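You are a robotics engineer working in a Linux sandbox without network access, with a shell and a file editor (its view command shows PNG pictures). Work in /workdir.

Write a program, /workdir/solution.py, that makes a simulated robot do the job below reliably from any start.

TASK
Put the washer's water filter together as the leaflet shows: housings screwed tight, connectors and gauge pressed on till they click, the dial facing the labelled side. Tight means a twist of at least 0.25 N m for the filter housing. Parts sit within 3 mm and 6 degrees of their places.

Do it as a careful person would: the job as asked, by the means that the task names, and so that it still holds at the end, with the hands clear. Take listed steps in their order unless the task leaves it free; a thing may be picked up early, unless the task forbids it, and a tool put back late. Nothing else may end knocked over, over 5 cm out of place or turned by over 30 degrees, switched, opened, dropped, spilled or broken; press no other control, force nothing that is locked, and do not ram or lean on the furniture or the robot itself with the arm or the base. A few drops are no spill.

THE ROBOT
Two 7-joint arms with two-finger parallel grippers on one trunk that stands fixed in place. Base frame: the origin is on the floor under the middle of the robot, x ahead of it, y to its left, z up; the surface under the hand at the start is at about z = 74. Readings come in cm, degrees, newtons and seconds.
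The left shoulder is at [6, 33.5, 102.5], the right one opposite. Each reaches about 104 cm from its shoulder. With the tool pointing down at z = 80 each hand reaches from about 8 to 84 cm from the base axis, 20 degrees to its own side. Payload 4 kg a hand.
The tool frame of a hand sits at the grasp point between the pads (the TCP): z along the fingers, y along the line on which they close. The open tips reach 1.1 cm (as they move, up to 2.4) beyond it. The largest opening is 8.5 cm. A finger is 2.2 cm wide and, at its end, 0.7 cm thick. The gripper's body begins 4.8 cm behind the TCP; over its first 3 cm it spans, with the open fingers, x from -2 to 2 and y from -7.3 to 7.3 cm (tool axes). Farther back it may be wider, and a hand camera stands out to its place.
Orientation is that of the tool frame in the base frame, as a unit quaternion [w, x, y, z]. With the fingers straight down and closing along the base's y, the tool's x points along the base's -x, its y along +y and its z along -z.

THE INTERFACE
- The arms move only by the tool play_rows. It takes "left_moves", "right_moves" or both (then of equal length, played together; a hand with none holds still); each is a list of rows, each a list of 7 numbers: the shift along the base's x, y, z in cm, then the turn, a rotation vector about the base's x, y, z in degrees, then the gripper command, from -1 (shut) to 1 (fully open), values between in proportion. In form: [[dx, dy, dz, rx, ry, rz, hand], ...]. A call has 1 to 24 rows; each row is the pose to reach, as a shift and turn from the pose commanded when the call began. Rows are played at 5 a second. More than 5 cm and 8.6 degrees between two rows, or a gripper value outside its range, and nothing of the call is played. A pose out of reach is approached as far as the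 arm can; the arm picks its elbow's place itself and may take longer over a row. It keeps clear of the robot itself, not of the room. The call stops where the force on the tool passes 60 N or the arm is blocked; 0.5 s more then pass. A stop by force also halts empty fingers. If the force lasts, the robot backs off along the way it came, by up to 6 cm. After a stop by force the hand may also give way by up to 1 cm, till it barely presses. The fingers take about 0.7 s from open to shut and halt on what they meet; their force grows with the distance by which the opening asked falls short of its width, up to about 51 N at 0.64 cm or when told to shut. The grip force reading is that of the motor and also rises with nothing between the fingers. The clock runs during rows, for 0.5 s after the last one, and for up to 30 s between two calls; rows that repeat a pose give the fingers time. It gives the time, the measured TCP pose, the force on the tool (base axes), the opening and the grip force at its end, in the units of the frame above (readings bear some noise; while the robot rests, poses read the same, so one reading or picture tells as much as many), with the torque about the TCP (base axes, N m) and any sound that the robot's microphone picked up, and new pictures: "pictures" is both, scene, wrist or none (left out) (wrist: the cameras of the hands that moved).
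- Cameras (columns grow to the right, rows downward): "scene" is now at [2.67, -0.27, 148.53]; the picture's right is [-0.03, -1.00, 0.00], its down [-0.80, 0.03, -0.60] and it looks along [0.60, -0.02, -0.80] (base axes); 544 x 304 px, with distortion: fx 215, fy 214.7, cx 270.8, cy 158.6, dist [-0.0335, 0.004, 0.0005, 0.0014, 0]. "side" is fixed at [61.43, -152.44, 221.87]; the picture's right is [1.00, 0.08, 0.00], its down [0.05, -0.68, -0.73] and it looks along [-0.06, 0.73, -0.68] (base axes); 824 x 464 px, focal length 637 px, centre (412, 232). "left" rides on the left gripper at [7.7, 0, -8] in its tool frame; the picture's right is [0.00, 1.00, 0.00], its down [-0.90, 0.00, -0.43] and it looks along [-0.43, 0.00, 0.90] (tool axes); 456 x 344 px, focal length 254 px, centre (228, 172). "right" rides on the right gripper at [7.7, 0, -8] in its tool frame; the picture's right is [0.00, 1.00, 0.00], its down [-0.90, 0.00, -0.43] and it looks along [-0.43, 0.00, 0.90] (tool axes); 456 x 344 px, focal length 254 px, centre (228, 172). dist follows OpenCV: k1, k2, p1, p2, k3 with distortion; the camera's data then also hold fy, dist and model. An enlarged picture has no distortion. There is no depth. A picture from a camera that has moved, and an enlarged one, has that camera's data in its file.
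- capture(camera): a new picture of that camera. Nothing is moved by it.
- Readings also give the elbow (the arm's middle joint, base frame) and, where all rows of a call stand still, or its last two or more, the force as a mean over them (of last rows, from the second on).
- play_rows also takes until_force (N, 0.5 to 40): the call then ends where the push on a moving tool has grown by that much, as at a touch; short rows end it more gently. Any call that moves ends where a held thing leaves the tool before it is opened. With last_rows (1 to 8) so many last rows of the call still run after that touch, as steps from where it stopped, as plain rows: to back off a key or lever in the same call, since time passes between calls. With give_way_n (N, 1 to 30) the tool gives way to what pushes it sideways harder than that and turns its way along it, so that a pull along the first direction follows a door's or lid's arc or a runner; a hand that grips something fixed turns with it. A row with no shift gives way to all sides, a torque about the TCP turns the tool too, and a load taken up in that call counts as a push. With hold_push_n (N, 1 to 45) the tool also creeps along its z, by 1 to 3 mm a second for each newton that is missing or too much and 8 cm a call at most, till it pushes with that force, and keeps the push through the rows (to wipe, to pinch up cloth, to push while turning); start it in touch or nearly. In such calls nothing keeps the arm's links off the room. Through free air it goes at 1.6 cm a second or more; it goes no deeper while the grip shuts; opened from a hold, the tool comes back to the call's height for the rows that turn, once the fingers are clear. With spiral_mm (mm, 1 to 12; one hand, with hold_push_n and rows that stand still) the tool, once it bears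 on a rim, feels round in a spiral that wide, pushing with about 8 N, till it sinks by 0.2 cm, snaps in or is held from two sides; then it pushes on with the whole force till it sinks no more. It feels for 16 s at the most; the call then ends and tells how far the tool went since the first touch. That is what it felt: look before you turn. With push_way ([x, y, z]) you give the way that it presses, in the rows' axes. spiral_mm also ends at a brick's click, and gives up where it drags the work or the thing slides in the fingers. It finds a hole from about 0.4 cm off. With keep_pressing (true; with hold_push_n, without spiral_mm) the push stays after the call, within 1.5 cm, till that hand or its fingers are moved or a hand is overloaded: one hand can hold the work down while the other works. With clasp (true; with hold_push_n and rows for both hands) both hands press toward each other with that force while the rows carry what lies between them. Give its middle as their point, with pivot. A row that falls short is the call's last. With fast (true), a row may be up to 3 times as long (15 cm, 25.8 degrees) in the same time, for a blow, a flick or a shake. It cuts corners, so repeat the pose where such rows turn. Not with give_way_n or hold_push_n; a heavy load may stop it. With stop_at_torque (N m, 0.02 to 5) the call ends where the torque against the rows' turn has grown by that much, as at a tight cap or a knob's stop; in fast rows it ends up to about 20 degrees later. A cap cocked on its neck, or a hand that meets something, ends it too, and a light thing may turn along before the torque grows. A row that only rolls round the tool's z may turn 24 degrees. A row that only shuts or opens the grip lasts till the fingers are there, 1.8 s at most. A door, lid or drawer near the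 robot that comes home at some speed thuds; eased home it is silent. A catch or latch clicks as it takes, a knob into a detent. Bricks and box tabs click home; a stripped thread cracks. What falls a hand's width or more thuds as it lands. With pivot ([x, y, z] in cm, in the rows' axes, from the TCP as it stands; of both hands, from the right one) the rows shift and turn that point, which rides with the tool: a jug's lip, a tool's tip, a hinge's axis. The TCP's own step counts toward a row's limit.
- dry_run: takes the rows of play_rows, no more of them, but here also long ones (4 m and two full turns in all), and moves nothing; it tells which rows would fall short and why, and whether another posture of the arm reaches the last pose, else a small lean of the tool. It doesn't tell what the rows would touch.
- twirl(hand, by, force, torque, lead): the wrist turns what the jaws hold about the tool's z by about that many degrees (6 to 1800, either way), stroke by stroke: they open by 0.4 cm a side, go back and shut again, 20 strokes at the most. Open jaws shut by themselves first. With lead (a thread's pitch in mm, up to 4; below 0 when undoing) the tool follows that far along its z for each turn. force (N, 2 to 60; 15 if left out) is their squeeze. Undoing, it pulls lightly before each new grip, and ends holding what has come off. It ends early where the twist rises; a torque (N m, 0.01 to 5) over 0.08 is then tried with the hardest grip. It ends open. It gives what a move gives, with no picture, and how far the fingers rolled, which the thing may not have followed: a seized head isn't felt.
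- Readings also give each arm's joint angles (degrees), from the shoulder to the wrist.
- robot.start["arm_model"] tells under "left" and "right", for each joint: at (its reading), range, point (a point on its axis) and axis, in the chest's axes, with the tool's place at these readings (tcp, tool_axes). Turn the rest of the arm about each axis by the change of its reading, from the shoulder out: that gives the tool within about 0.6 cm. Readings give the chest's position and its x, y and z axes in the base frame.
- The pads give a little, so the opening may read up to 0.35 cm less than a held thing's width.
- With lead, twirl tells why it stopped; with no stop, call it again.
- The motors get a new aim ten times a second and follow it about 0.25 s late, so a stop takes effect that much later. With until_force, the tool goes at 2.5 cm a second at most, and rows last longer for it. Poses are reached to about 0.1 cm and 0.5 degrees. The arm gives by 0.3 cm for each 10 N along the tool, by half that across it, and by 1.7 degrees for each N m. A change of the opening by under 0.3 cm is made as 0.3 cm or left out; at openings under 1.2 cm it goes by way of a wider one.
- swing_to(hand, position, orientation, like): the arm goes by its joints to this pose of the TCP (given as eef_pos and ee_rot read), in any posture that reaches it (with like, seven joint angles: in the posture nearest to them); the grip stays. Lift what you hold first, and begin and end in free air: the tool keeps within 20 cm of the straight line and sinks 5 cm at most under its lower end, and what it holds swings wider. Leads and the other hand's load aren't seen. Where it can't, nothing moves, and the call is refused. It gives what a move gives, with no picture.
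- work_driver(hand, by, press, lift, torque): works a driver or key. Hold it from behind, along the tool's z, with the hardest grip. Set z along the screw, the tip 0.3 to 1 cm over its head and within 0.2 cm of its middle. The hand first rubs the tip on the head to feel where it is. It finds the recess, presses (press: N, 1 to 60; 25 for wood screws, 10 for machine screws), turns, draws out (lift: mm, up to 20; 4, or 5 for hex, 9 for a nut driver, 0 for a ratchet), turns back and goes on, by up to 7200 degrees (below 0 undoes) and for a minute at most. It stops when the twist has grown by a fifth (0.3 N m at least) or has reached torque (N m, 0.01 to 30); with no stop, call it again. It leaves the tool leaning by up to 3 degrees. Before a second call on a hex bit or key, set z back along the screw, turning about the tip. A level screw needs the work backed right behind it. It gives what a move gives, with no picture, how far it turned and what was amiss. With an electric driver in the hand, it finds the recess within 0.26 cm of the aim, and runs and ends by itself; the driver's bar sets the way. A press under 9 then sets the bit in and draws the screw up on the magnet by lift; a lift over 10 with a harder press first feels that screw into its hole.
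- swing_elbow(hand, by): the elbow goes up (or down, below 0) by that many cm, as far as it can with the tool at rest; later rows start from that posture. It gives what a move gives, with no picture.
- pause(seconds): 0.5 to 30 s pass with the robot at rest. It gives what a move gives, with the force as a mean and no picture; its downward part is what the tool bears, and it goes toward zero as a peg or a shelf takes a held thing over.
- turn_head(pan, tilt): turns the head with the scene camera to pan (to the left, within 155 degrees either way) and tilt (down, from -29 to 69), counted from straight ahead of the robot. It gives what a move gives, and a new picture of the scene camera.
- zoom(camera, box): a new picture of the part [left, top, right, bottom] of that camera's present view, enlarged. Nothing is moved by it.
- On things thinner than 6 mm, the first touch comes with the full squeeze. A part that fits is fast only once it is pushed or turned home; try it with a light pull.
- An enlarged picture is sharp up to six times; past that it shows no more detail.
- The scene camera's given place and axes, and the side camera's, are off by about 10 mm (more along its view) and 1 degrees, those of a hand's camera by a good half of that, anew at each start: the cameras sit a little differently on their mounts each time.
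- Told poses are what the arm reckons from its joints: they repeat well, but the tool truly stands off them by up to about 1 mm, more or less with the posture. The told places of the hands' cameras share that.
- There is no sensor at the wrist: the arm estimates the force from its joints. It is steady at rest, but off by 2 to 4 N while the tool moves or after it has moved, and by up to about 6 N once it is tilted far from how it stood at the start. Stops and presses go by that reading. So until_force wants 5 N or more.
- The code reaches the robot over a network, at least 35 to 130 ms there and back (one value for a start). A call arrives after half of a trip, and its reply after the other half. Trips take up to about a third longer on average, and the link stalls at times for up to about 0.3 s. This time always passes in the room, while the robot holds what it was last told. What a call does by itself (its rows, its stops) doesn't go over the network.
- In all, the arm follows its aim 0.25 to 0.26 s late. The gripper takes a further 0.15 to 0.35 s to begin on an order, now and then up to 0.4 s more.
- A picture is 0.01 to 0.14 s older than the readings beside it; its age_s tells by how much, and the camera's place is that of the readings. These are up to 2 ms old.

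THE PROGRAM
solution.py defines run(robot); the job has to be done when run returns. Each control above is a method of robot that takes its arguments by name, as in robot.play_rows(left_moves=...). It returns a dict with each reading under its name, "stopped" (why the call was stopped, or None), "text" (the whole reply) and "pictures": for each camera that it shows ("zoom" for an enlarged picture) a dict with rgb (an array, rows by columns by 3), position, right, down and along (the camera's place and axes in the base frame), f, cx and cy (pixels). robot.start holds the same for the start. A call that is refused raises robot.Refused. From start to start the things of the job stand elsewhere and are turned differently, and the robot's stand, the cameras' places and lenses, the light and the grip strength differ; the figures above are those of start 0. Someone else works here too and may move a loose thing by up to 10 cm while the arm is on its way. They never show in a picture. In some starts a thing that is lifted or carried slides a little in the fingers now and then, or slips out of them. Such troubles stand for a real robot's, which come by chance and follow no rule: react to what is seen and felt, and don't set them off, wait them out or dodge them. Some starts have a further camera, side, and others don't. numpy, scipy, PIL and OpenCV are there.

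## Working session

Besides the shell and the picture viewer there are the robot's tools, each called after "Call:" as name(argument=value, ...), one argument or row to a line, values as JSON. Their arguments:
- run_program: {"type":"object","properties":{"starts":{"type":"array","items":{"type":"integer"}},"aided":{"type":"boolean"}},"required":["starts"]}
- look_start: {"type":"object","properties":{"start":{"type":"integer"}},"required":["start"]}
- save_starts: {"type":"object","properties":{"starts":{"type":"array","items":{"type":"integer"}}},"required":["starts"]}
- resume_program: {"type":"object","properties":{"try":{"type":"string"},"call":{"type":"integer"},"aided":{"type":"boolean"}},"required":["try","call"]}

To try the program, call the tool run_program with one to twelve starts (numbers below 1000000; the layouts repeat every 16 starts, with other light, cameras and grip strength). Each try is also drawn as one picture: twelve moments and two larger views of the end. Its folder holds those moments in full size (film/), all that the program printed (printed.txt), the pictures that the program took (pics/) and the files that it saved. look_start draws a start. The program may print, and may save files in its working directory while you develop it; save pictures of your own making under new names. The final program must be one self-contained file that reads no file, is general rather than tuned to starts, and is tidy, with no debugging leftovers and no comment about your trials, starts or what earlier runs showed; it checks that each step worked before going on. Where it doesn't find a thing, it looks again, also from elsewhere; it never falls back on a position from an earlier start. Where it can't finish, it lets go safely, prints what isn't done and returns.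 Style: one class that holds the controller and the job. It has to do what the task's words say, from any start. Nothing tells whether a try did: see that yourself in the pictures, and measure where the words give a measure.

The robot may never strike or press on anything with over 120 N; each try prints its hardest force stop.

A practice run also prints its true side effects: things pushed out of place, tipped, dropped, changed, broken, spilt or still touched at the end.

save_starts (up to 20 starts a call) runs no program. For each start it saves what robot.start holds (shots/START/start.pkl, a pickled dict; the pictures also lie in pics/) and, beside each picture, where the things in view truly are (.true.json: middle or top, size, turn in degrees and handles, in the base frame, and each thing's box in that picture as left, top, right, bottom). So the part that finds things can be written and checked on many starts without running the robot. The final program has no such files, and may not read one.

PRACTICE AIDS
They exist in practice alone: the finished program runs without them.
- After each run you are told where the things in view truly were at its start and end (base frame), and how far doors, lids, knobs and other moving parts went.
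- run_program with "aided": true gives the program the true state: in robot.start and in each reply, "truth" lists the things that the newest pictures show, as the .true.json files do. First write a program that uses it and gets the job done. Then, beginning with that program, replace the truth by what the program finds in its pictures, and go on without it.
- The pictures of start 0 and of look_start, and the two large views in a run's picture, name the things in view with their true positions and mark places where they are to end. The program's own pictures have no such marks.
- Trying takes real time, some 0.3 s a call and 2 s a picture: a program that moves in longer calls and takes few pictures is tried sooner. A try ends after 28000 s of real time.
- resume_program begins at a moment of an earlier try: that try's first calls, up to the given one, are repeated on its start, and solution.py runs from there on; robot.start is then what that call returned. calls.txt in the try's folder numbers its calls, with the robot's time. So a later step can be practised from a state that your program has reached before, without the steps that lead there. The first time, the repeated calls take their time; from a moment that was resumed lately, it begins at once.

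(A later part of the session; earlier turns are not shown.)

Call:
run_program(
  starts=[115,117,119,126,112,113,114,116,118,120,121,122],
)

```text
start 115: the program ran to its end; ended at 1141 s after 512 calls; force stops 0; side effects: none; picture: runs/031_start115/film.png
truly, at the start (base frame, cm): sealing ring middle [67.5, 15.7, 75.4], turned -90.0 degrees; sediment cartridge middle [69.5, -37.9, 78.0], turned -32.0 degrees; sealing ring middle [67.5, 7.0, 75.4], turned -90.0 degrees; carbon cartridge middle [39.3, -21.3, 78.0], turned 112.0 degrees; sealing ring middle [67.5, -1.7, 75.4], turned -90.0 degrees; resin cartridge middle [48.3, 4.0, 78.0], turned 31.0 degrees; mesh strainer middle [42.1, -2.0, 75.6], turned -156.0 degrees; filter housing middle [70.2, 29.2, 76.8], turned -87.0 degrees; filter housing middle [46.0, 40.9, 76.8], turned -123.0 degrees; filter housing middle [40.6, 20.7, 76.8], turned 24.0 degrees; inlet connector middle [71.1, -15.8, 75.4], turned -2.0 degrees; outlet connector middle [52.7, -26.6, 75.4], turned -154.0 degrees; pressure gauge middle [75.1, 6.4, 75.0], turned 171.0 degrees
truly, at the end (base frame, cm): sealing ring middle [56.0, 10.2, 76.9], turned -111.0 degrees; sediment cartridge middle [56.0, 10.2, 82.3], turned 7.0 degrees; sealing ring middle [56.0, 1.9, 76.9], turned -65.0 degrees; carbon cartridge middle [56.0, 2.0, 82.3], turned 33.0 degrees; sealing ring middle [56.0, -6.1, 76.9], turned -70.0 degrees; resin cartridge middle [56.0, -6.2, 82.3], turned 13.0 degrees; mesh strainer middle [56.0, 16.6, 79.1], turned -77.0 degrees; filter housing middle [56.0, 2.0, 82.0], turned 74.0 degrees; filter housing middle [56.0, 10.2, 82.0], turned 59.0 degrees; filter housing middle [56.0, -6.2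, 82.0], turned 42.0 degrees; inlet connector middle [56.0, 16.6, 80.5], turned 80.0 degrees; outlet connector middle [56.0, -12.6, 80.5], turned 112.0 degrees; pressure gauge middle [56.0, -17.2, 80.1], turned -90.0 degrees
Looking again, as the housing of the carbon stage slipped out of the fingers.
The filter is put together.

start 117: the program ran to its end; ended at 1115 s after 491 calls; force stops 0; side effects: none; picture: runs/031_start117/film.png
truly, at the start (base frame, cm): sealing ring middle [67.5, 20.7, 75.4], turned -90.0 degrees; sediment cartridge middle [42.6, -11.7, 78.0], turned -28.0 degrees; sealing ring middle [67.5, 12.0, 75.4], turned -90.0 degrees; carbon cartridge middle [62.1, -29.6, 78.0], turned -25.0 degrees; sealing ring middle [67.5, 3.3, 75.4], turned -90.0 degrees; resin cartridge middle [59.3, -21.5, 78.0], turned 100.0 degrees; mesh strainer middle [47.3, -6.1, 75.6], turned -65.0 degrees; filter housing middle [39.2, 24.8, 76.8], turned -10.0 degrees; filter housing middle [57.7, 51.6, 76.8], turned 87.0 degrees; filter housing middle [61.6, 38.1, 76.8], turned 106.0 degrees; inlet connector middle [82.5, -18.3, 75.4], turned -145.0 degrees; outlet connector middle [41.7, 3.6, 75.4], turned -90.0 degrees; pressure gauge middle [77.7, -0.1, 75.0], turned -1.0 degrees
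truly, at the end (base frame, cm): sealing ring middle [56.0, 15.3, 76.9], turned -122.0 degrees; sediment cartridge middle [56.0, 15.2, 82.3], turned -33.0 degrees; carbon cartridge middle [56.0, 7.0, 82.3], turned 43.0 degrees; resin cartridge middle [56.0, -1.1, 82.3], turned 127.0 degrees; filter housing middle [56.0, -1.2, 82.0], turned 132.0 degrees; filter housing middle [56.0, 15.2, 82.0], turned 83.0 degrees; filter housing middle [56.0, 7.0, 82.0], turned -103.0 degrees; inlet connector middle [56.0, 21.6, 80.5], turned -28.0 degrees; outlet connector middle [56.0, -7.6, 80.5], turned 83.0 degrees; pressure gauge middle [56.0, -12.2, 80.1], turned -90.0 degrees
Looking again, as stopped in row 24 (left hand): the held thing left the tool; the commanded pose is now the measured one.
Looking again, as the inlet connector slipped out of the fingers.
Looking again, as the outlet connector slipped out of the fingers.
The filter is put together.

start 119: the program ran to its end; ended at 1067 s after 440 calls; force stops 0; side effects: none; picture: runs/031_start119/film.png
truly, at the start (base frame, cm): sealing ring middle [67.5, 20.7, 75.4], turned -90.0 degrees; sediment cartridge middle [51.4, -38.7, 78.0], turned 16.0 degrees; sealing ring middle [67.5, 12.0, 75.4], turned -90.0 degrees; carbon cartridge middle [77.1, -24.1, 78.0], turned 87.0 degrees; sealing ring middle [67.5, 3.3, 75.4], turned -90.0 degrees; resin cartridge middle [66.7, -26.3, 78.0], turned 71.0 degrees; mesh strainer middle [71.9, -19.1, 75.6], turned -89.0 degrees; filter housing middle [73.8, 32.3, 76.8], turned -19.0 degrees; filter housing middle [59.1, 37.4, 76.8], turned -168.0 degrees; filter housing middle [34.0, 22.0, 76.8], turned 93.0 degrees; inlet connector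 middle [39.1, -2.5, 75.4], turned 152.0 degrees; outlet connector middle [58.6, -21.1, 75.4], turned -66.0 degrees; pressure gauge middle [43.8, 5.2, 75.0], turned -107.0 degrees
truly, at the end (base frame, cm): sealing ring middle [56.0, 15.1, 76.9], turned -109.0 degrees; sediment cartridge middle [56.0, 15.2, 82.3], turned 10.0 degrees; sealing ring middle [56.0, 7.1, 76.9], turned -107.0 degrees; carbon cartridge middle [56.0, 7.0, 82.3], turned 116.0 degrees; sealing ring middle [56.0, -1.1, 76.9], turned -88.0 degrees; resin cartridge middle [56.0, -1.2, 82.3], turned 102.0 degrees; mesh strainer middle [56.0, 21.6, 79.1], turned -105.0 degrees; filter housing middle [56.0, 7.0, 82.0], turned 180.0 degrees; filter housing middle [56.0, 15.2, 82.0], turned 74.0 degrees; filter housing middle [56.0, -1.2, 82.0], turned -168.0 degrees; inlet connector middle [56.0, 21.6, 80.5], turned 86.0 degrees; outlet connector middle [56.0, -7.6, 80.5], turned 121.0 degrees; pressure gauge middle [56.0, -12.2, 80.1], turned -90.0 degrees
The filter is put together.

start 126: the program ran to its end; ended at 1197 s after 529 calls; force stops 0; side effects: none; picture: runs/031_start126/film.png
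truly, at the start (base frame, cm): sealing ring middle [72.5, 15.7, 75.4], turned -90.0 degrees; sediment cartridge middle [57.9, -28.2, 78.0], turned -23.0 degrees; sealing ring middle [72.5, 7.0, 75.4], turned -90.0 degrees; carbon cartridge middle [86.5, -32.5, 78.0], turned -65.0 degrees; sealing ring middle [72.5, -1.7, 75.4], turned -90.0 degrees; resin cartridge middle [42.5, -20.1, 78.0], turned -95.0 degrees; mesh strainer middle [63.7, -43.2, 75.6], turned 39.0 degrees; filter housing middle [38.6, 6.5, 76.8], turned -65.0 degrees; filter housing middle [55.6, 26.1, 76.8], turned -160.0 degrees; filter housing middle [85.0, 29.6, 76.8], turned 45.0 degrees; inlet connector middle [60.9, -37.1, 75.4], turned 118.0 degrees; outlet connector middle [50.3, -12.6, 75.4], turned -114.0 degrees; pressure gauge middle [48.1, -3.9, 75.0], turned 70.0 degrees
truly, at the end (base frame, cm): sealing ring middle [60.9, 10.3, 76.9], turned -122.0 degrees; sediment cartridge middle [61.0, 10.3, 82.3], turned -82.0 degrees; carbon cartridge middle [61.0, 2.0, 82.3], turned 0.0 degrees; sealing ring middle [61.0, -6.3, 76.9], turned -45.0 degrees; resin cartridge middle [61.0, -6.2, 82.3], turned -121.0 degrees; mesh strainer middle [61.0, 16.6, 79.1], turned -125.0 degrees; filter housing middle [61.0, -6.2, 82.0], turned 126.0 degrees; filter housing middle [61.0, 2.0, 82.0], turned 83.0 degrees; filter housing middle [61.0, 10.2, 82.0], turned -31.0 degrees; inlet connector middle [61.1, 16.7, 80.5], turned -8.0 degrees; outlet connector middle [61.0, -12.5, 80.5], turned 63.0 degrees; pressure gauge middle [61.0, -17.2, 80.1], turned -88.0 degrees
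Looking again, as the housing of the sediment stage slipped out of the fingers.
Looking again, as the housing of the sediment stage slipped out of the fingers.
Looking again, as the housing of the resin stage slipped out of the fingers.
The filter is put together.

start 112: the program ran to its end; ended at 1051 s after 443 calls; force stops 0; side effects: none; picture: runs/031_start112/film.png
truly, at the start (base frame, cm): sealing ring middle [67.5, 10.7, 75.4], turned -90.0 degrees; sediment cartridge middle [72.0, -33.7, 78.0], turned 159.0 degrees; sealing ring middle [67.5, 2.0, 75.4], turned -90.0 degrees; carbon cartridge middle [78.9, -28.6, 78.0], turned -29.0 degrees; sealing ring middle [67.5, -6.7, 75.4], turned -90.0 degrees; resin cartridge middle [62.5, -31.5, 78.0], turned -56.0 degrees; mesh strainer middle [49.5, -31.3, 75.6], turned 34.0 degrees; filter housing middle [40.3, 6.8, 76.8], turned 65.0 degrees; filter housing middle [58.2, 25.2, 76.8], turned -79.0 degrees; filter housing middle [73.2, 33.5, 76.8], turned 87.0 degrees; inlet connector middle [77.0, -41.1, 75.4], turned 151.0 degrees; outlet connector middle [34.4, -26.0, 75.4], turned -124.0 degrees; pressure gauge middle [41.5, -5.4, 75.0], turned 3.0 degrees
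truly, at the end (base frame, cm): sealing ring middle [56.1, 5.1, 76.9], turned -89.0 degrees; sediment cartridge middle [56.0, 5.2, 82.3], turned -176.0 degrees; sealing ring middle [56.0, -3.1, 76.9], turned -68.0 degrees; carbon cartridge middle [56.0, -3.0, 82.3], turned 30.0 degrees; sealing ring middle [56.1, -11.2, 76.9], turned -46.0 degrees; resin cartridge middle [56.0, -11.1, 82.3], turned -22.0 degrees; mesh strainer middle [56.0, 11.7, 79.1], turned 63.0 degrees; filter housing middle [56.0, -11.2, 82.1], turned -14.0 degrees; filter housing middle [56.0, 5.2, 82.0], turned 103.0 degrees; filter housing middle [56.0, -3.0, 82.0], turned -140.0 degrees; inlet connector middle [55.9, 11.7, 80.6], turned -54.0 degrees; outlet connector middle [56.0, -17.6, 80.5], turned 146.0 degrees; pressure gauge middle [56.0, -22.2, 80.1], turned -90.0 degrees
The filter is put together.

start 113: the program ran to its end; ended at 1025 s after 437 calls; force stops 0; side effects: none; picture: runs/031_start113/film.png
truly, at the start (base frame, cm): sealing ring middle [67.5, 20.7, 75.4], turned -90.0 degrees; sediment cartridge middle [42.6, -33.0, 78.0], turned 127.0 degrees; sealing ring middle [67.5, 12.0, 75.4], turned -90.0 degrees; carbon cartridge middle [53.5, -21.5, 78.0], turned 104.0 degrees; sealing ring middle [67.5, 3.3, 75.4], turned -90.0 degrees; resin cartridge middle [66.1, -22.1, 78.0], turned -103.0 degrees; mesh strainer middle [61.5, -38.1, 75.6], turned -144.0 degrees; filter housing middle [40.5, 23.7, 76.8], turned 35.0 degrees; filter housing middle [47.5, 40.7, 76.8], turned 19.0 degrees; filter housing middle [69.5, 47.7, 76.8], turned -111.0 degrees; inlet connector middle [82.2, -13.3, 75.4], turned 175.0 degrees; outlet connector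 middle [53.2, -30.6, 75.4], turned -85.0 degrees; pressure gauge middle [35.8, -16.1, 75.0], turned -163.0 degrees; leaflet middle [88.5, 16.0, 87.3], turned -74.0 degrees
truly, at the end (base frame, cm): sealing ring middle [56.0, 15.3, 76.9], turned -114.0 degrees; sediment cartridge middle [56.0, 15.2, 82.3], turned 94.0 degrees; sealing ring middle [55.9, 7.0, 76.9], turned -118.0 degrees; carbon cartridge middle [56.0, 7.0, 82.3], turned 104.0 degrees; sealing ring middle [56.0, -1.1, 76.9], turned -88.0 degrees; resin cartridge middle [56.0, -1.2, 82.3], turned -90.0 degrees; mesh strainer middle [56.0, 21.6, 79.1], turned -115.0 degrees; filter housing middle [56.0, -1.2, 82.0], turned 88.0 degrees; filter housing middle [56.0, 7.0, 82.0], turned 76.0 degrees; filter housing middle [56.0, 15.2, 82.0], turned 81.0 degrees; inlet connector middle [56.0, 21.6, 80.5], turned 105.0 degrees; outlet connector middle [56.0, -7.6, 80.5], turned 150.0 degrees; pressure gauge middle [56.0, -12.2, 80.1], turned -90.0 degrees
The filter is put together.

start 114: the program ran to its end; ended at 1176 s after 519 calls; force stops 0; side effects: none; picture: runs/031_start114/film.png
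truly, at the start (base frame, cm): sealing ring middle [72.5, 5.7, 75.4], turned -90.0 degrees; sediment cartridge middle [75.7, -46.9, 78.0], turned -50.0 degrees; sealing ring middle [72.5, -3.0, 75.4], turned -90.0 degrees; carbon cartridge middle [62.4, -44.3, 78.0], turned 157.0 degrees; sealing ring middle [72.5, -11.7, 75.4], turned -90.0 degrees; resin cartridge middle [48.6, -19.3, 78.0], turned -104.0 degrees; mesh strainer middle [68.2, -16.2, 74.7], turned 91.0 degrees; filter housing middle [56.1, 19.5, 76.8], turned 128.0 degrees; filter housing middle [42.4, -1.8, 76.8], turned -65.0 degrees; filter housing middle [78.9, 24.6, 76.8], turned 150.0 degrees; inlet connector middle [59.9, -35.5, 75.4], turned 86.0 degrees; outlet connector middle [79.5, -17.6, 75.4], turned 86.0 degrees; pressure gauge middle [85.6, -38.9, 75.0], turned -75.0 degrees
truly, at the end (base frame, cm): sealing ring middle [61.0, 0.3, 76.9], turned -122.0 degrees; sediment cartridge middle [61.0, 0.2, 82.3], turned 13.0 degrees; sealing ring middle [61.0, -8.0, 76.9], turned -35.0 degrees; carbon cartridge middle [61.0, -7.9, 82.3], turned -169.0 degrees; sealing ring middle [61.0, -16.2, 76.9], turned -40.0 degrees; resin cartridge middle [61.0, -16.2, 82.3], turned -125.0 degrees; mesh strainer middle [61.0, 6.6, 79.1], turned -170.0 degrees; filter housing middle [61.0, -16.2, 82.1], turned 56.0 degrees; filter housing middle [61.0, -8.0, 82.0], turned 74.0 degrees; filter housing middle [61.0, 0.2, 82.0], turned 36.0 degrees; inlet connector middle [61.1, 6.6, 80.5], turned 81.0 degrees; outlet connector middle [61.0, -22.6, 80.5], turned -137.0 degrees; pressure gauge middle [61.0, -27.2, 80.1], turned -90.0 degrees
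Looking again, as stopped in row 1 (right hand): the held thing left the tool; the commanded pose is now the measured one.
Looking again, as the housing of the carbon stage slipped out of the fingers.
The filter is put together.

start 116: the program ran to its end; ended at 1096 s after 495 calls; force stops 0; side effects: none; picture: runs/031_start116/film.png
truly, at the start (base frame, cm): sealing ring middle [72.5, 15.7, 75.4], turned -90.0 degrees; sediment cartridge middle [53.9, -29.3, 78.0], turned -35.0 degrees; sealing ring middle [72.5, 7.0, 75.4], turned -90.0 degrees; carbon cartridge middle [58.6, -39.2, 78.0], turned -122.0 degrees; sealing ring middle [72.5, -1.7, 75.4], turned -90.0 degrees; resin cartridge middle [45.1, -6.9, 78.0], turned 66.0 degrees; mesh strainer middle [76.2, -9.9, 74.7], turned 91.0 degrees; filter housing middle [43.5, 9.1, 76.8], turned 46.0 degrees; filter housing middle [38.8, 26.9, 76.8], turned -123.0 degrees; filter housing middle [59.2, 33.1, 76.8], turned 75.0 degrees; inlet connector middle [67.4, -19.5, 75.4], turned 93.0 degrees; outlet connector middle [90.6, -32.1, 75.4], turned -118.0 degrees; pressure gauge middle [75.5, -16.4, 75.5], turned 77.0 degrees
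truly, at the end (base frame, cm): sealing ring middle [61.0, 10.3, 76.9], turned -116.0 degrees; sediment cartridge middle [61.0, 10.2, 82.3], turned -111.0 degrees; sealing ring middle [61.0, 2.1, 76.9], turned -125.0 degrees; carbon cartridge middle [61.0, 2.0, 82.3], turned -108.0 degrees; sealing ring middle [61.0, -6.2, 76.9], turned -45.0 degrees; resin cartridge middle [61.0, -6.2, 82.3], turned 25.0 degrees; mesh strainer middle [61.0, 16.6, 79.1], turned -24.0 degrees; filter housing middle [61.0, -6.2, 82.0], turned 21.0 degrees; filter housing middle [61.0, 10.2, 82.0], turned 73.0 degrees; filter housing middle [61.0, 2.0, 82.0], turned 97.0 degrees; inlet connector middle [61.0, 16.6, 80.5], turned 142.0 degrees; outlet connector middle [61.0, -12.6, 80.5], turned 98.0 degrees; pressure gauge middle [61.0, -17.2, 80.1], turned -90.0 degrees
The filter is put together.

start 118: the program ran to its end; ended at 1089 s after 450 calls; force stops 0; side effects: none; picture: runs/031_start118/film.png
truly, at the start (base frame, cm): sealing ring middle [67.5, 15.7, 75.4], turned -90.0 degrees; sediment cartridge middle [71.2, -41.6, 78.0], turned 176.0 degrees; sealing ring middle [67.5, 7.0, 75.4], turned -90.0 degrees; carbon cartridge middle [56.8, -41.2, 78.0], turned -164.0 degrees; sealing ring middle [67.5, -1.7, 75.4], turned -90.0 degrees; resin cartridge middle [47.1, -27.2, 78.0], turned 42.0 degrees; mesh strainer middle [64.6, -36.5, 75.6], turned 42.0 degrees; filter housing middle [43.9, 9.9, 76.8], turned -50.0 degrees; filter housing middle [59.0, 30.2, 76.8], turned 103.0 degrees; filter housing middle [77.3, 29.9, 76.8], turned 50.0 degrees; inlet connector middle [77.0, -34.4, 75.4], turned 38.0 degrees; outlet connector middle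 [36.5, -4.8, 75.4], turned 40.0 degrees; pressure gauge middle [58.1, -27.5, 75.0], turned 37.0 degrees
truly, at the end (base frame, cm): sealing ring middle [55.9, 10.2, 76.9], turned -74.0 degrees; sediment cartridge middle [56.0, 10.2, 82.3], turned -160.0 degrees; sealing ring middle [56.0, 2.1, 76.9], turned -67.0 degrees; carbon cartridge middle [56.0, 2.0, 82.3], turned -124.0 degrees; sealing ring middle [56.1, -6.2, 76.9], turned -64.0 degrees; resin cartridge middle [56.0, -6.2, 82.3], turned 66.0 degrees; mesh strainer middle [56.0, 16.6, 79.1], turned 178.0 degrees; filter housing middle [56.0, -6.2, 82.0], turned -91.0 degrees; filter housing middle [56.0, 2.0, 82.0], turned -121.0 degrees; filter housing middle [56.0, 10.2, 82.0], turned 96.0 degrees; inlet connector middle [56.0, 16.6, 80.5], turned -145.0 degrees; outlet connector middle [55.9, -12.7, 80.5], turned 70.0 degrees; pressure gauge middle [56.0, -17.2, 80.1], turned -90.0 degrees
The filter is put together.

start 120: the program ran to its end; ended at 1294 s after 594 calls; force stops 0; side effects: none; picture: runs/031_start120/film.png
truly, at the start (base frame, cm): sealing ring middle [72.5, 15.7, 75.4], turned -90.0 degrees; sediment cartridge middle [75.3, -29.8, 78.0], turned 107.0 degrees; sealing ring middle [72.5, 7.0, 75.4], turned -90.0 degrees; carbon cartridge middle [80.9, 9.0, 78.0], turned -108.0 degrees; sealing ring middle [72.5, -1.7, 75.4], turned -90.0 degrees; resin cartridge middle [49.4, -1.9, 78.0], turned -46.0 degrees; mesh strainer middle [45.1, -18.6, 75.6], turned -22.0 degrees; filter housing middle [68.6, 37.8, 76.8], turned -118.0 degrees; filter housing middle [51.8, 38.8, 76.8], turned 91.0 degrees; filter housing middle [60.2, 26.9, 76.8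], turned -173.0 degrees; inlet connector middle [81.7, -31.2, 75.4], turned -91.0 degrees; outlet connector middle [63.7, -34.1, 75.4], turned -119.0 degrees; pressure gauge middle [64.7, -22.9, 75.0], turned -23.0 degrees
truly, at the end (base frame, cm): sealing ring middle [60.9, 10.2, 76.9], turned -113.0 degrees; sediment cartridge middle [61.0, 10.3, 82.3], turned 122.0 degrees; sealing ring middle [60.9, 2.0, 76.9], turned -117.0 degrees; carbon cartridge middle [61.0, 2.0, 82.3], turned -155.0 degrees; sealing ring middle [61.0, -6.3, 76.9], turned -42.0 degrees; resin cartridge middle [61.0, -6.1, 82.3], turned -56.0 degrees; mesh strainer middle [61.0, 16.6, 79.1], turned 23.0 degrees; filter housing middle [61.0, 10.2, 82.0], turned 122.0 degrees; filter housing middle [61.0, -6.2, 82.0], turned 172.0 degrees; filter housing middle [61.0, 2.0, 82.0], turned -156.0 degrees; inlet connector middle [61.0, 16.6, 80.5], turned -135.0 degrees; outlet connector middle [61.0, -12.6, 80.5], turned 168.0 degrees; pressure gauge middle [61.0, -17.2, 80.1], turned -90.0 degrees
Looking again, as the housing of the carbon stage slipped out of the fingers.
Looking again, as the housing of the carbon stage slipped out of the fingers.
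Looking again, as the left arm falls short.
Looking again, as the right hand missed the housing of the resin stage.
The filter is put together.

start 121: the program ran to its end; ended at 1213 s after 553 calls; force stops 0; side effects: none; picture: runs/031_start121/film.png
truly, at the start (base frame, cm): sealing ring middle [72.5, 5.7, 75.4], turned -90.0 degrees; sediment cartridge middle [79.6, -23.3, 78.0], turned -106.0 degrees; sealing ring middle [72.5, -3.0, 75.4], turned -90.0 degrees; carbon cartridge middle [45.5, -38.6, 78.0], turned 44.0 degrees; sealing ring middle [72.5, -11.7, 75.4], turned -90.0 degrees; resin cartridge middle [68.5, -41.9, 78.0], turned 9.0 degrees; mesh strainer middle [86.6, -49.9, 75.6], turned -128.0 degrees; filter housing middle [49.3, -5.4, 76.8], turned 109.0 degrees; filter housing middle [68.8, 20.6, 76.8], turned 50.0 degrees; filter housing middle [49.7, 23.8, 76.8], turned -114.0 degrees; inlet connector middle [80.9, -40.1, 75.4], turned 145.0 degrees; outlet connector middle [56.5, -49.2, 75.4], turned -23.0 degrees; pressure gauge middle [45.0, -16.8, 75.0], turned 132.0 degrees
truly, at the end (base frame, cm): sealing ring middle [61.0, 0.3, 76.9], turned -121.0 degrees; sediment cartridge middle [61.0, 0.2, 82.3], turned -63.0 degrees; sealing ring middle [61.0, -8.1, 76.9], turned -46.0 degrees; carbon cartridge middle [61.0, -7.9, 82.3], turned 120.0 degrees; sealing ring middle [61.0, -16.2, 76.9], turned -61.0 degrees; resin cartridge middle [61.0, -16.1, 82.3], turned 32.0 degrees; mesh strainer middle [61.0, 6.6, 79.1], turned 4.0 degrees; filter housing middle [61.0, -16.2, 82.0], turned -39.0 degrees; filter housing middle [61.0, -8.0, 82.0], turned 56.0 degrees; filter housing middle [61.0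, 0.2, 82.0], turned 72.0 degrees; inlet connector middle [60.9, 6.7, 80.6], turned 5.0 degrees; outlet connector middle [61.0, -22.6, 80.5], turned -89.0 degrees; pressure gauge middle [61.0, -27.2, 80.1], turned -90.0 degrees
Looking again, as the carbon cartridge slipped out of the fingers.
Looking again, as the right hand missed the gauge.
The filter is put together.

start 122: the program ran to its end; ended at 1136 s after 471 calls; force stops 0; side effects: none; picture: runs/031_start122/film.png
truly, at the start (base frame, cm): sealing ring middle [72.5, 15.7, 75.4], turned -90.0 degrees; sediment cartridge middle [79.2, -12.5, 78.0], turned 155.0 degrees; sealing ring middle [72.5, 7.0, 75.4], turned -90.0 degrees; carbon cartridge middle [69.5, -29.4, 78.0], turned -72.0 degrees; sealing ring middle [72.5, -1.7, 75.4], turned -90.0 degrees; resin cartridge middle [59.3, -25.9, 78.0], turned 159.0 degrees; mesh strainer middle [45.5, -21.0, 75.6], turned -125.0 degrees; filter housing middle [46.6, 15.5, 76.8], turned -40.0 degrees; filter housing middle [63.2, 29.3, 76.8], turned 108.0 degrees; filter housing middle [75.1, 32.2, 76.8], turned 47.0 degrees; inlet connector middle [78.6, -29.2, 75.4], turned 18.0 degrees; outlet connector middle [86.5, -34.5, 75.4], turned -1.0 degrees; pressure gauge middle [82.7, -20.8, 75.0], turned 157.0 degrees
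truly, at the end (base frame, cm): sealing ring middle [61.0, 10.2, 76.9], turned -76.0 degrees; sediment cartridge middle [61.0, 10.2, 82.3], turned -160.0 degrees; sealing ring middle [60.9, 2.1, 76.9], turned -136.0 degrees; carbon cartridge middle [61.0, 2.1, 82.3], turned -67.0 degrees; sealing ring middle [61.0, -6.3, 76.9], turned -46.0 degrees; resin cartridge middle [61.0, -6.2, 82.3], turned 169.0 degrees; mesh strainer middle [61.0, 16.6, 79.1], turned -32.0 degrees; filter housing middle [61.0, -6.2, 82.0], turned -107.0 degrees; filter housing middle [61.0, 2.0, 82.0], turned -23.0 degrees; filter housing middle [61.0, 10.2, 82.0], turned 97.0 degrees; inlet connector middle [61.0, 16.6, 80.5], turned -114.0 degrees; outlet connector middle [61.0, -12.6, 80.5], turned 123.0 degrees; pressure gauge middle [61.0, -17.2, 80.1], turned -89.0 degrees
The filter is put together.
```

View /workdir/runs/031_start117/film.png

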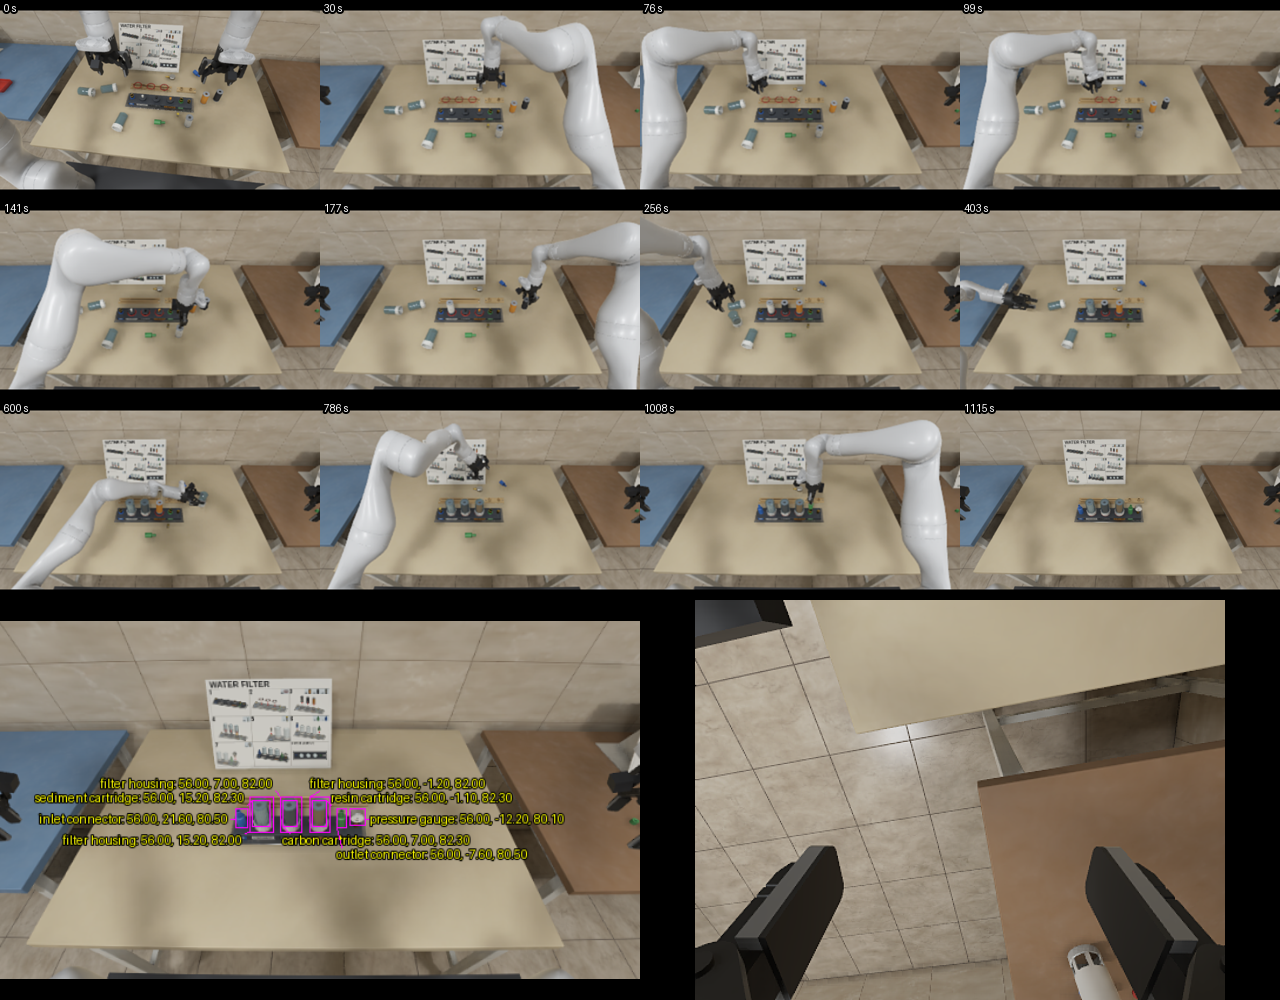

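```bash
cd /workdir && cp -r src bak/031 && cp solution.py bak/031/solution_clean.py; ls runs/031_start117 runs/031_start117/film; ls runs/031_start117/pics | grep png | wc -l; ls runs/031_start117/pics | grep png | tr '\n' ' '; head -20 runs/031_start117/calls.txt
```

```text
runs/031_start117:
calls.txt
film
film.png
pics
printed.txt
solution.py

runs/031_start117/film:
00_0s.png
01_30s.png
02_76s.png
03_99s.png
04_141s.png
05_177s.png
06_256s.png
07_403s.png
08_600s.png
09_786s.png
10_1008s.png
11_1115s.png
99
000_left.png 000_right.png 000_scene.png 009_scene.png 010_zoom.png 011_zoom.png 012_zoom.png 013_zoom.png 014_zoom.png 015_zoom.png 016_zoom.png 017_zoom.png 018_zoom.png 019_zoom.png 024_right.png 029_right.png 034_right.png 042_left.png 046_left.png 051_left.png 055_left.png 065_left.png 071_left.png 074_left.png 084_left.png 090_left.png 094_left.png 105_left.png 110_left.png 114_left.png 124_left.png 131_left.png 137_right.png 147_right.png 153_right.png 157_right.png 167_right.png 173_right.png 179_left.png 189_left.png 197_left.png 207_left.png 220_left.png 224_left.png 233_left.png 241_left.png 249_left.png 265_left.png 268_left.png 279_left.png 289_right.png 297_right.png 311_right.png 316_left.png 324_left.png 330_left.png 337_left.png 351_left.png 354_scene.png 355_zoom.png 356_zoom.png 357_zoom.png 358_zoom.png 359_zoom.png 360_zoom.png 361_zoom.png 362_zoom.png 363_zoom.png 364_zoom.png 369_left.png 377_left.png 386_left.png 396_left.png 403_left.png 406_left.png 417_left.png 426_right.png 438_right.png 441_scene.png 442_zoom.png 443_zoom.png 444_zoom.png 445_zoom.png 446_zoom.png 447_zoom.png 448_zoom.png 449_zoom.png 450_zoom.png 451_zoom.png 454_right.png 464_right.png 471_right.png 480_right.png 488_right.png 493_right.png 501_right.png 512_right.png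 525_right.png 534_right.png 1 1.3 s play_rows
2 4.0 s swing_to
3 7.2 s play_rows
4 8.0 s play_rows
5 11.9 s play_rows
6 13.5 s play_rows
7 14.6 s turn_head
8 14.7 s zoom
9 14.8 s zoom
10 14.9 s zoom
11 15.1 s zoom
12 15.3 s zoom
13 15.4 s zoom
14 15.5 s zoom
15 15.7 s zoom
16 15.8 s zoom
17 15.9 s zoom
18 30.2 s play_rows
19 31.0 s play_rows
20 32.1 s pause
```

```bash
cd /workdir && cat tools/tile.py | head -20; P=runs/031_start117/pics; ls runs/031_start126/pics | grep png | grep -v zoom | tr '\n' ' '; python tools/tile.py view/c117.png 3 1 $P/074_left.png $P/094_left.png $P/114_left.png $P/330_left.png $P/337_left.png $P/396_left.png
```

```text
import sys, numpy as np
from PIL import Image, ImageDraw
def tile(files, out, cols=2, scale=1.0, label=True):
    ims=[Image.open(f).convert('RGB') if isinstance(f,str) else Image.fromarray(f) for f in files]
    ims=[i.resize((int(i.width*scale),int(i.height*scale)),Image.LANCZOS) for i in ims]
    w=max(i.width for i in ims);h=max(i.height for i in ims)
    rows=(len(ims)+cols-1)//cols
    o=Image.new('RGB',(w*cols,h*rows))
    for k,i in enumerate(ims):
        if label and isinstance(files[k],str):
            ImageDraw.Draw(i).text((2,2),files[k].split('/')[-1] if label is True else files[k],fill=(255,0,255))
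        o.paste(i,((k%cols)*w,(k//cols)*h))
    o.save(out)
if __name__=='__main__':
    tile(sys.argv[4:],sys.argv[1],int(sys.argv[2]),float(sys.argv[3]))
000_left.png 000_right.png 000_scene.png 007_scene.png 022_right.png 027_right.png 032_right.png 040_left.png 045_left.png 050_left.png 054_left.png 065_left.png 071_left.png 079_left.png 089_left.png 094_left.png 101_right.png 110_right.png 116_right.png 119_right.png 128_right.png 135_right.png 139_right.png 148_right.png 156_right.png 159_right.png 168_right.png 175_right.png 184_left.png 193_left.png 201_left.png 215_left.png 218_scene.png 232_left.png 243_left.png 255_left.png 265_left.png 269_scene.png 282_left.png 292_left.png 301_left.png 310_left.png 326_left.png 329_left.png 338_left.png 352_left.png 357_right.png 370_right.png 373_scene.png 386_right.png 395_right.png 407_right.png 413_right.png 424_right.png 430_right.png 435_right.png 446_right.png 455_left.png 463_left.png 471_left.png 475_left.png 478_left.png 488_left.png 497_right.png 506_right.png 513_right.png 516_right.png 524_right.png 534_right.png 543_right.png 553_right.png 567_right.png 577_right.png 
```

View /workdir/view/c117.png

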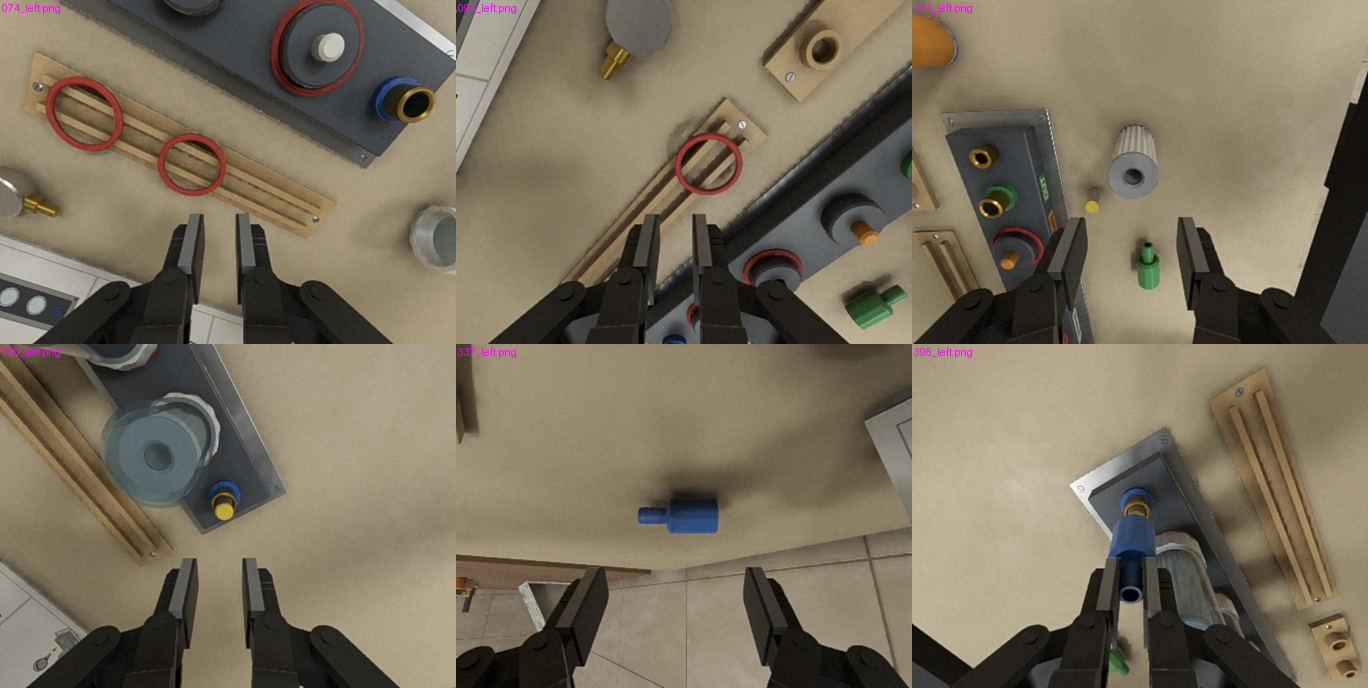

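```bash
cd /workdir; P=runs/031_start126/pics; python tools/tile.py view/c126.png 3 1 $P/094_left.png $P/135_right.png $P/156_right.png
```

```text
(no output)
```

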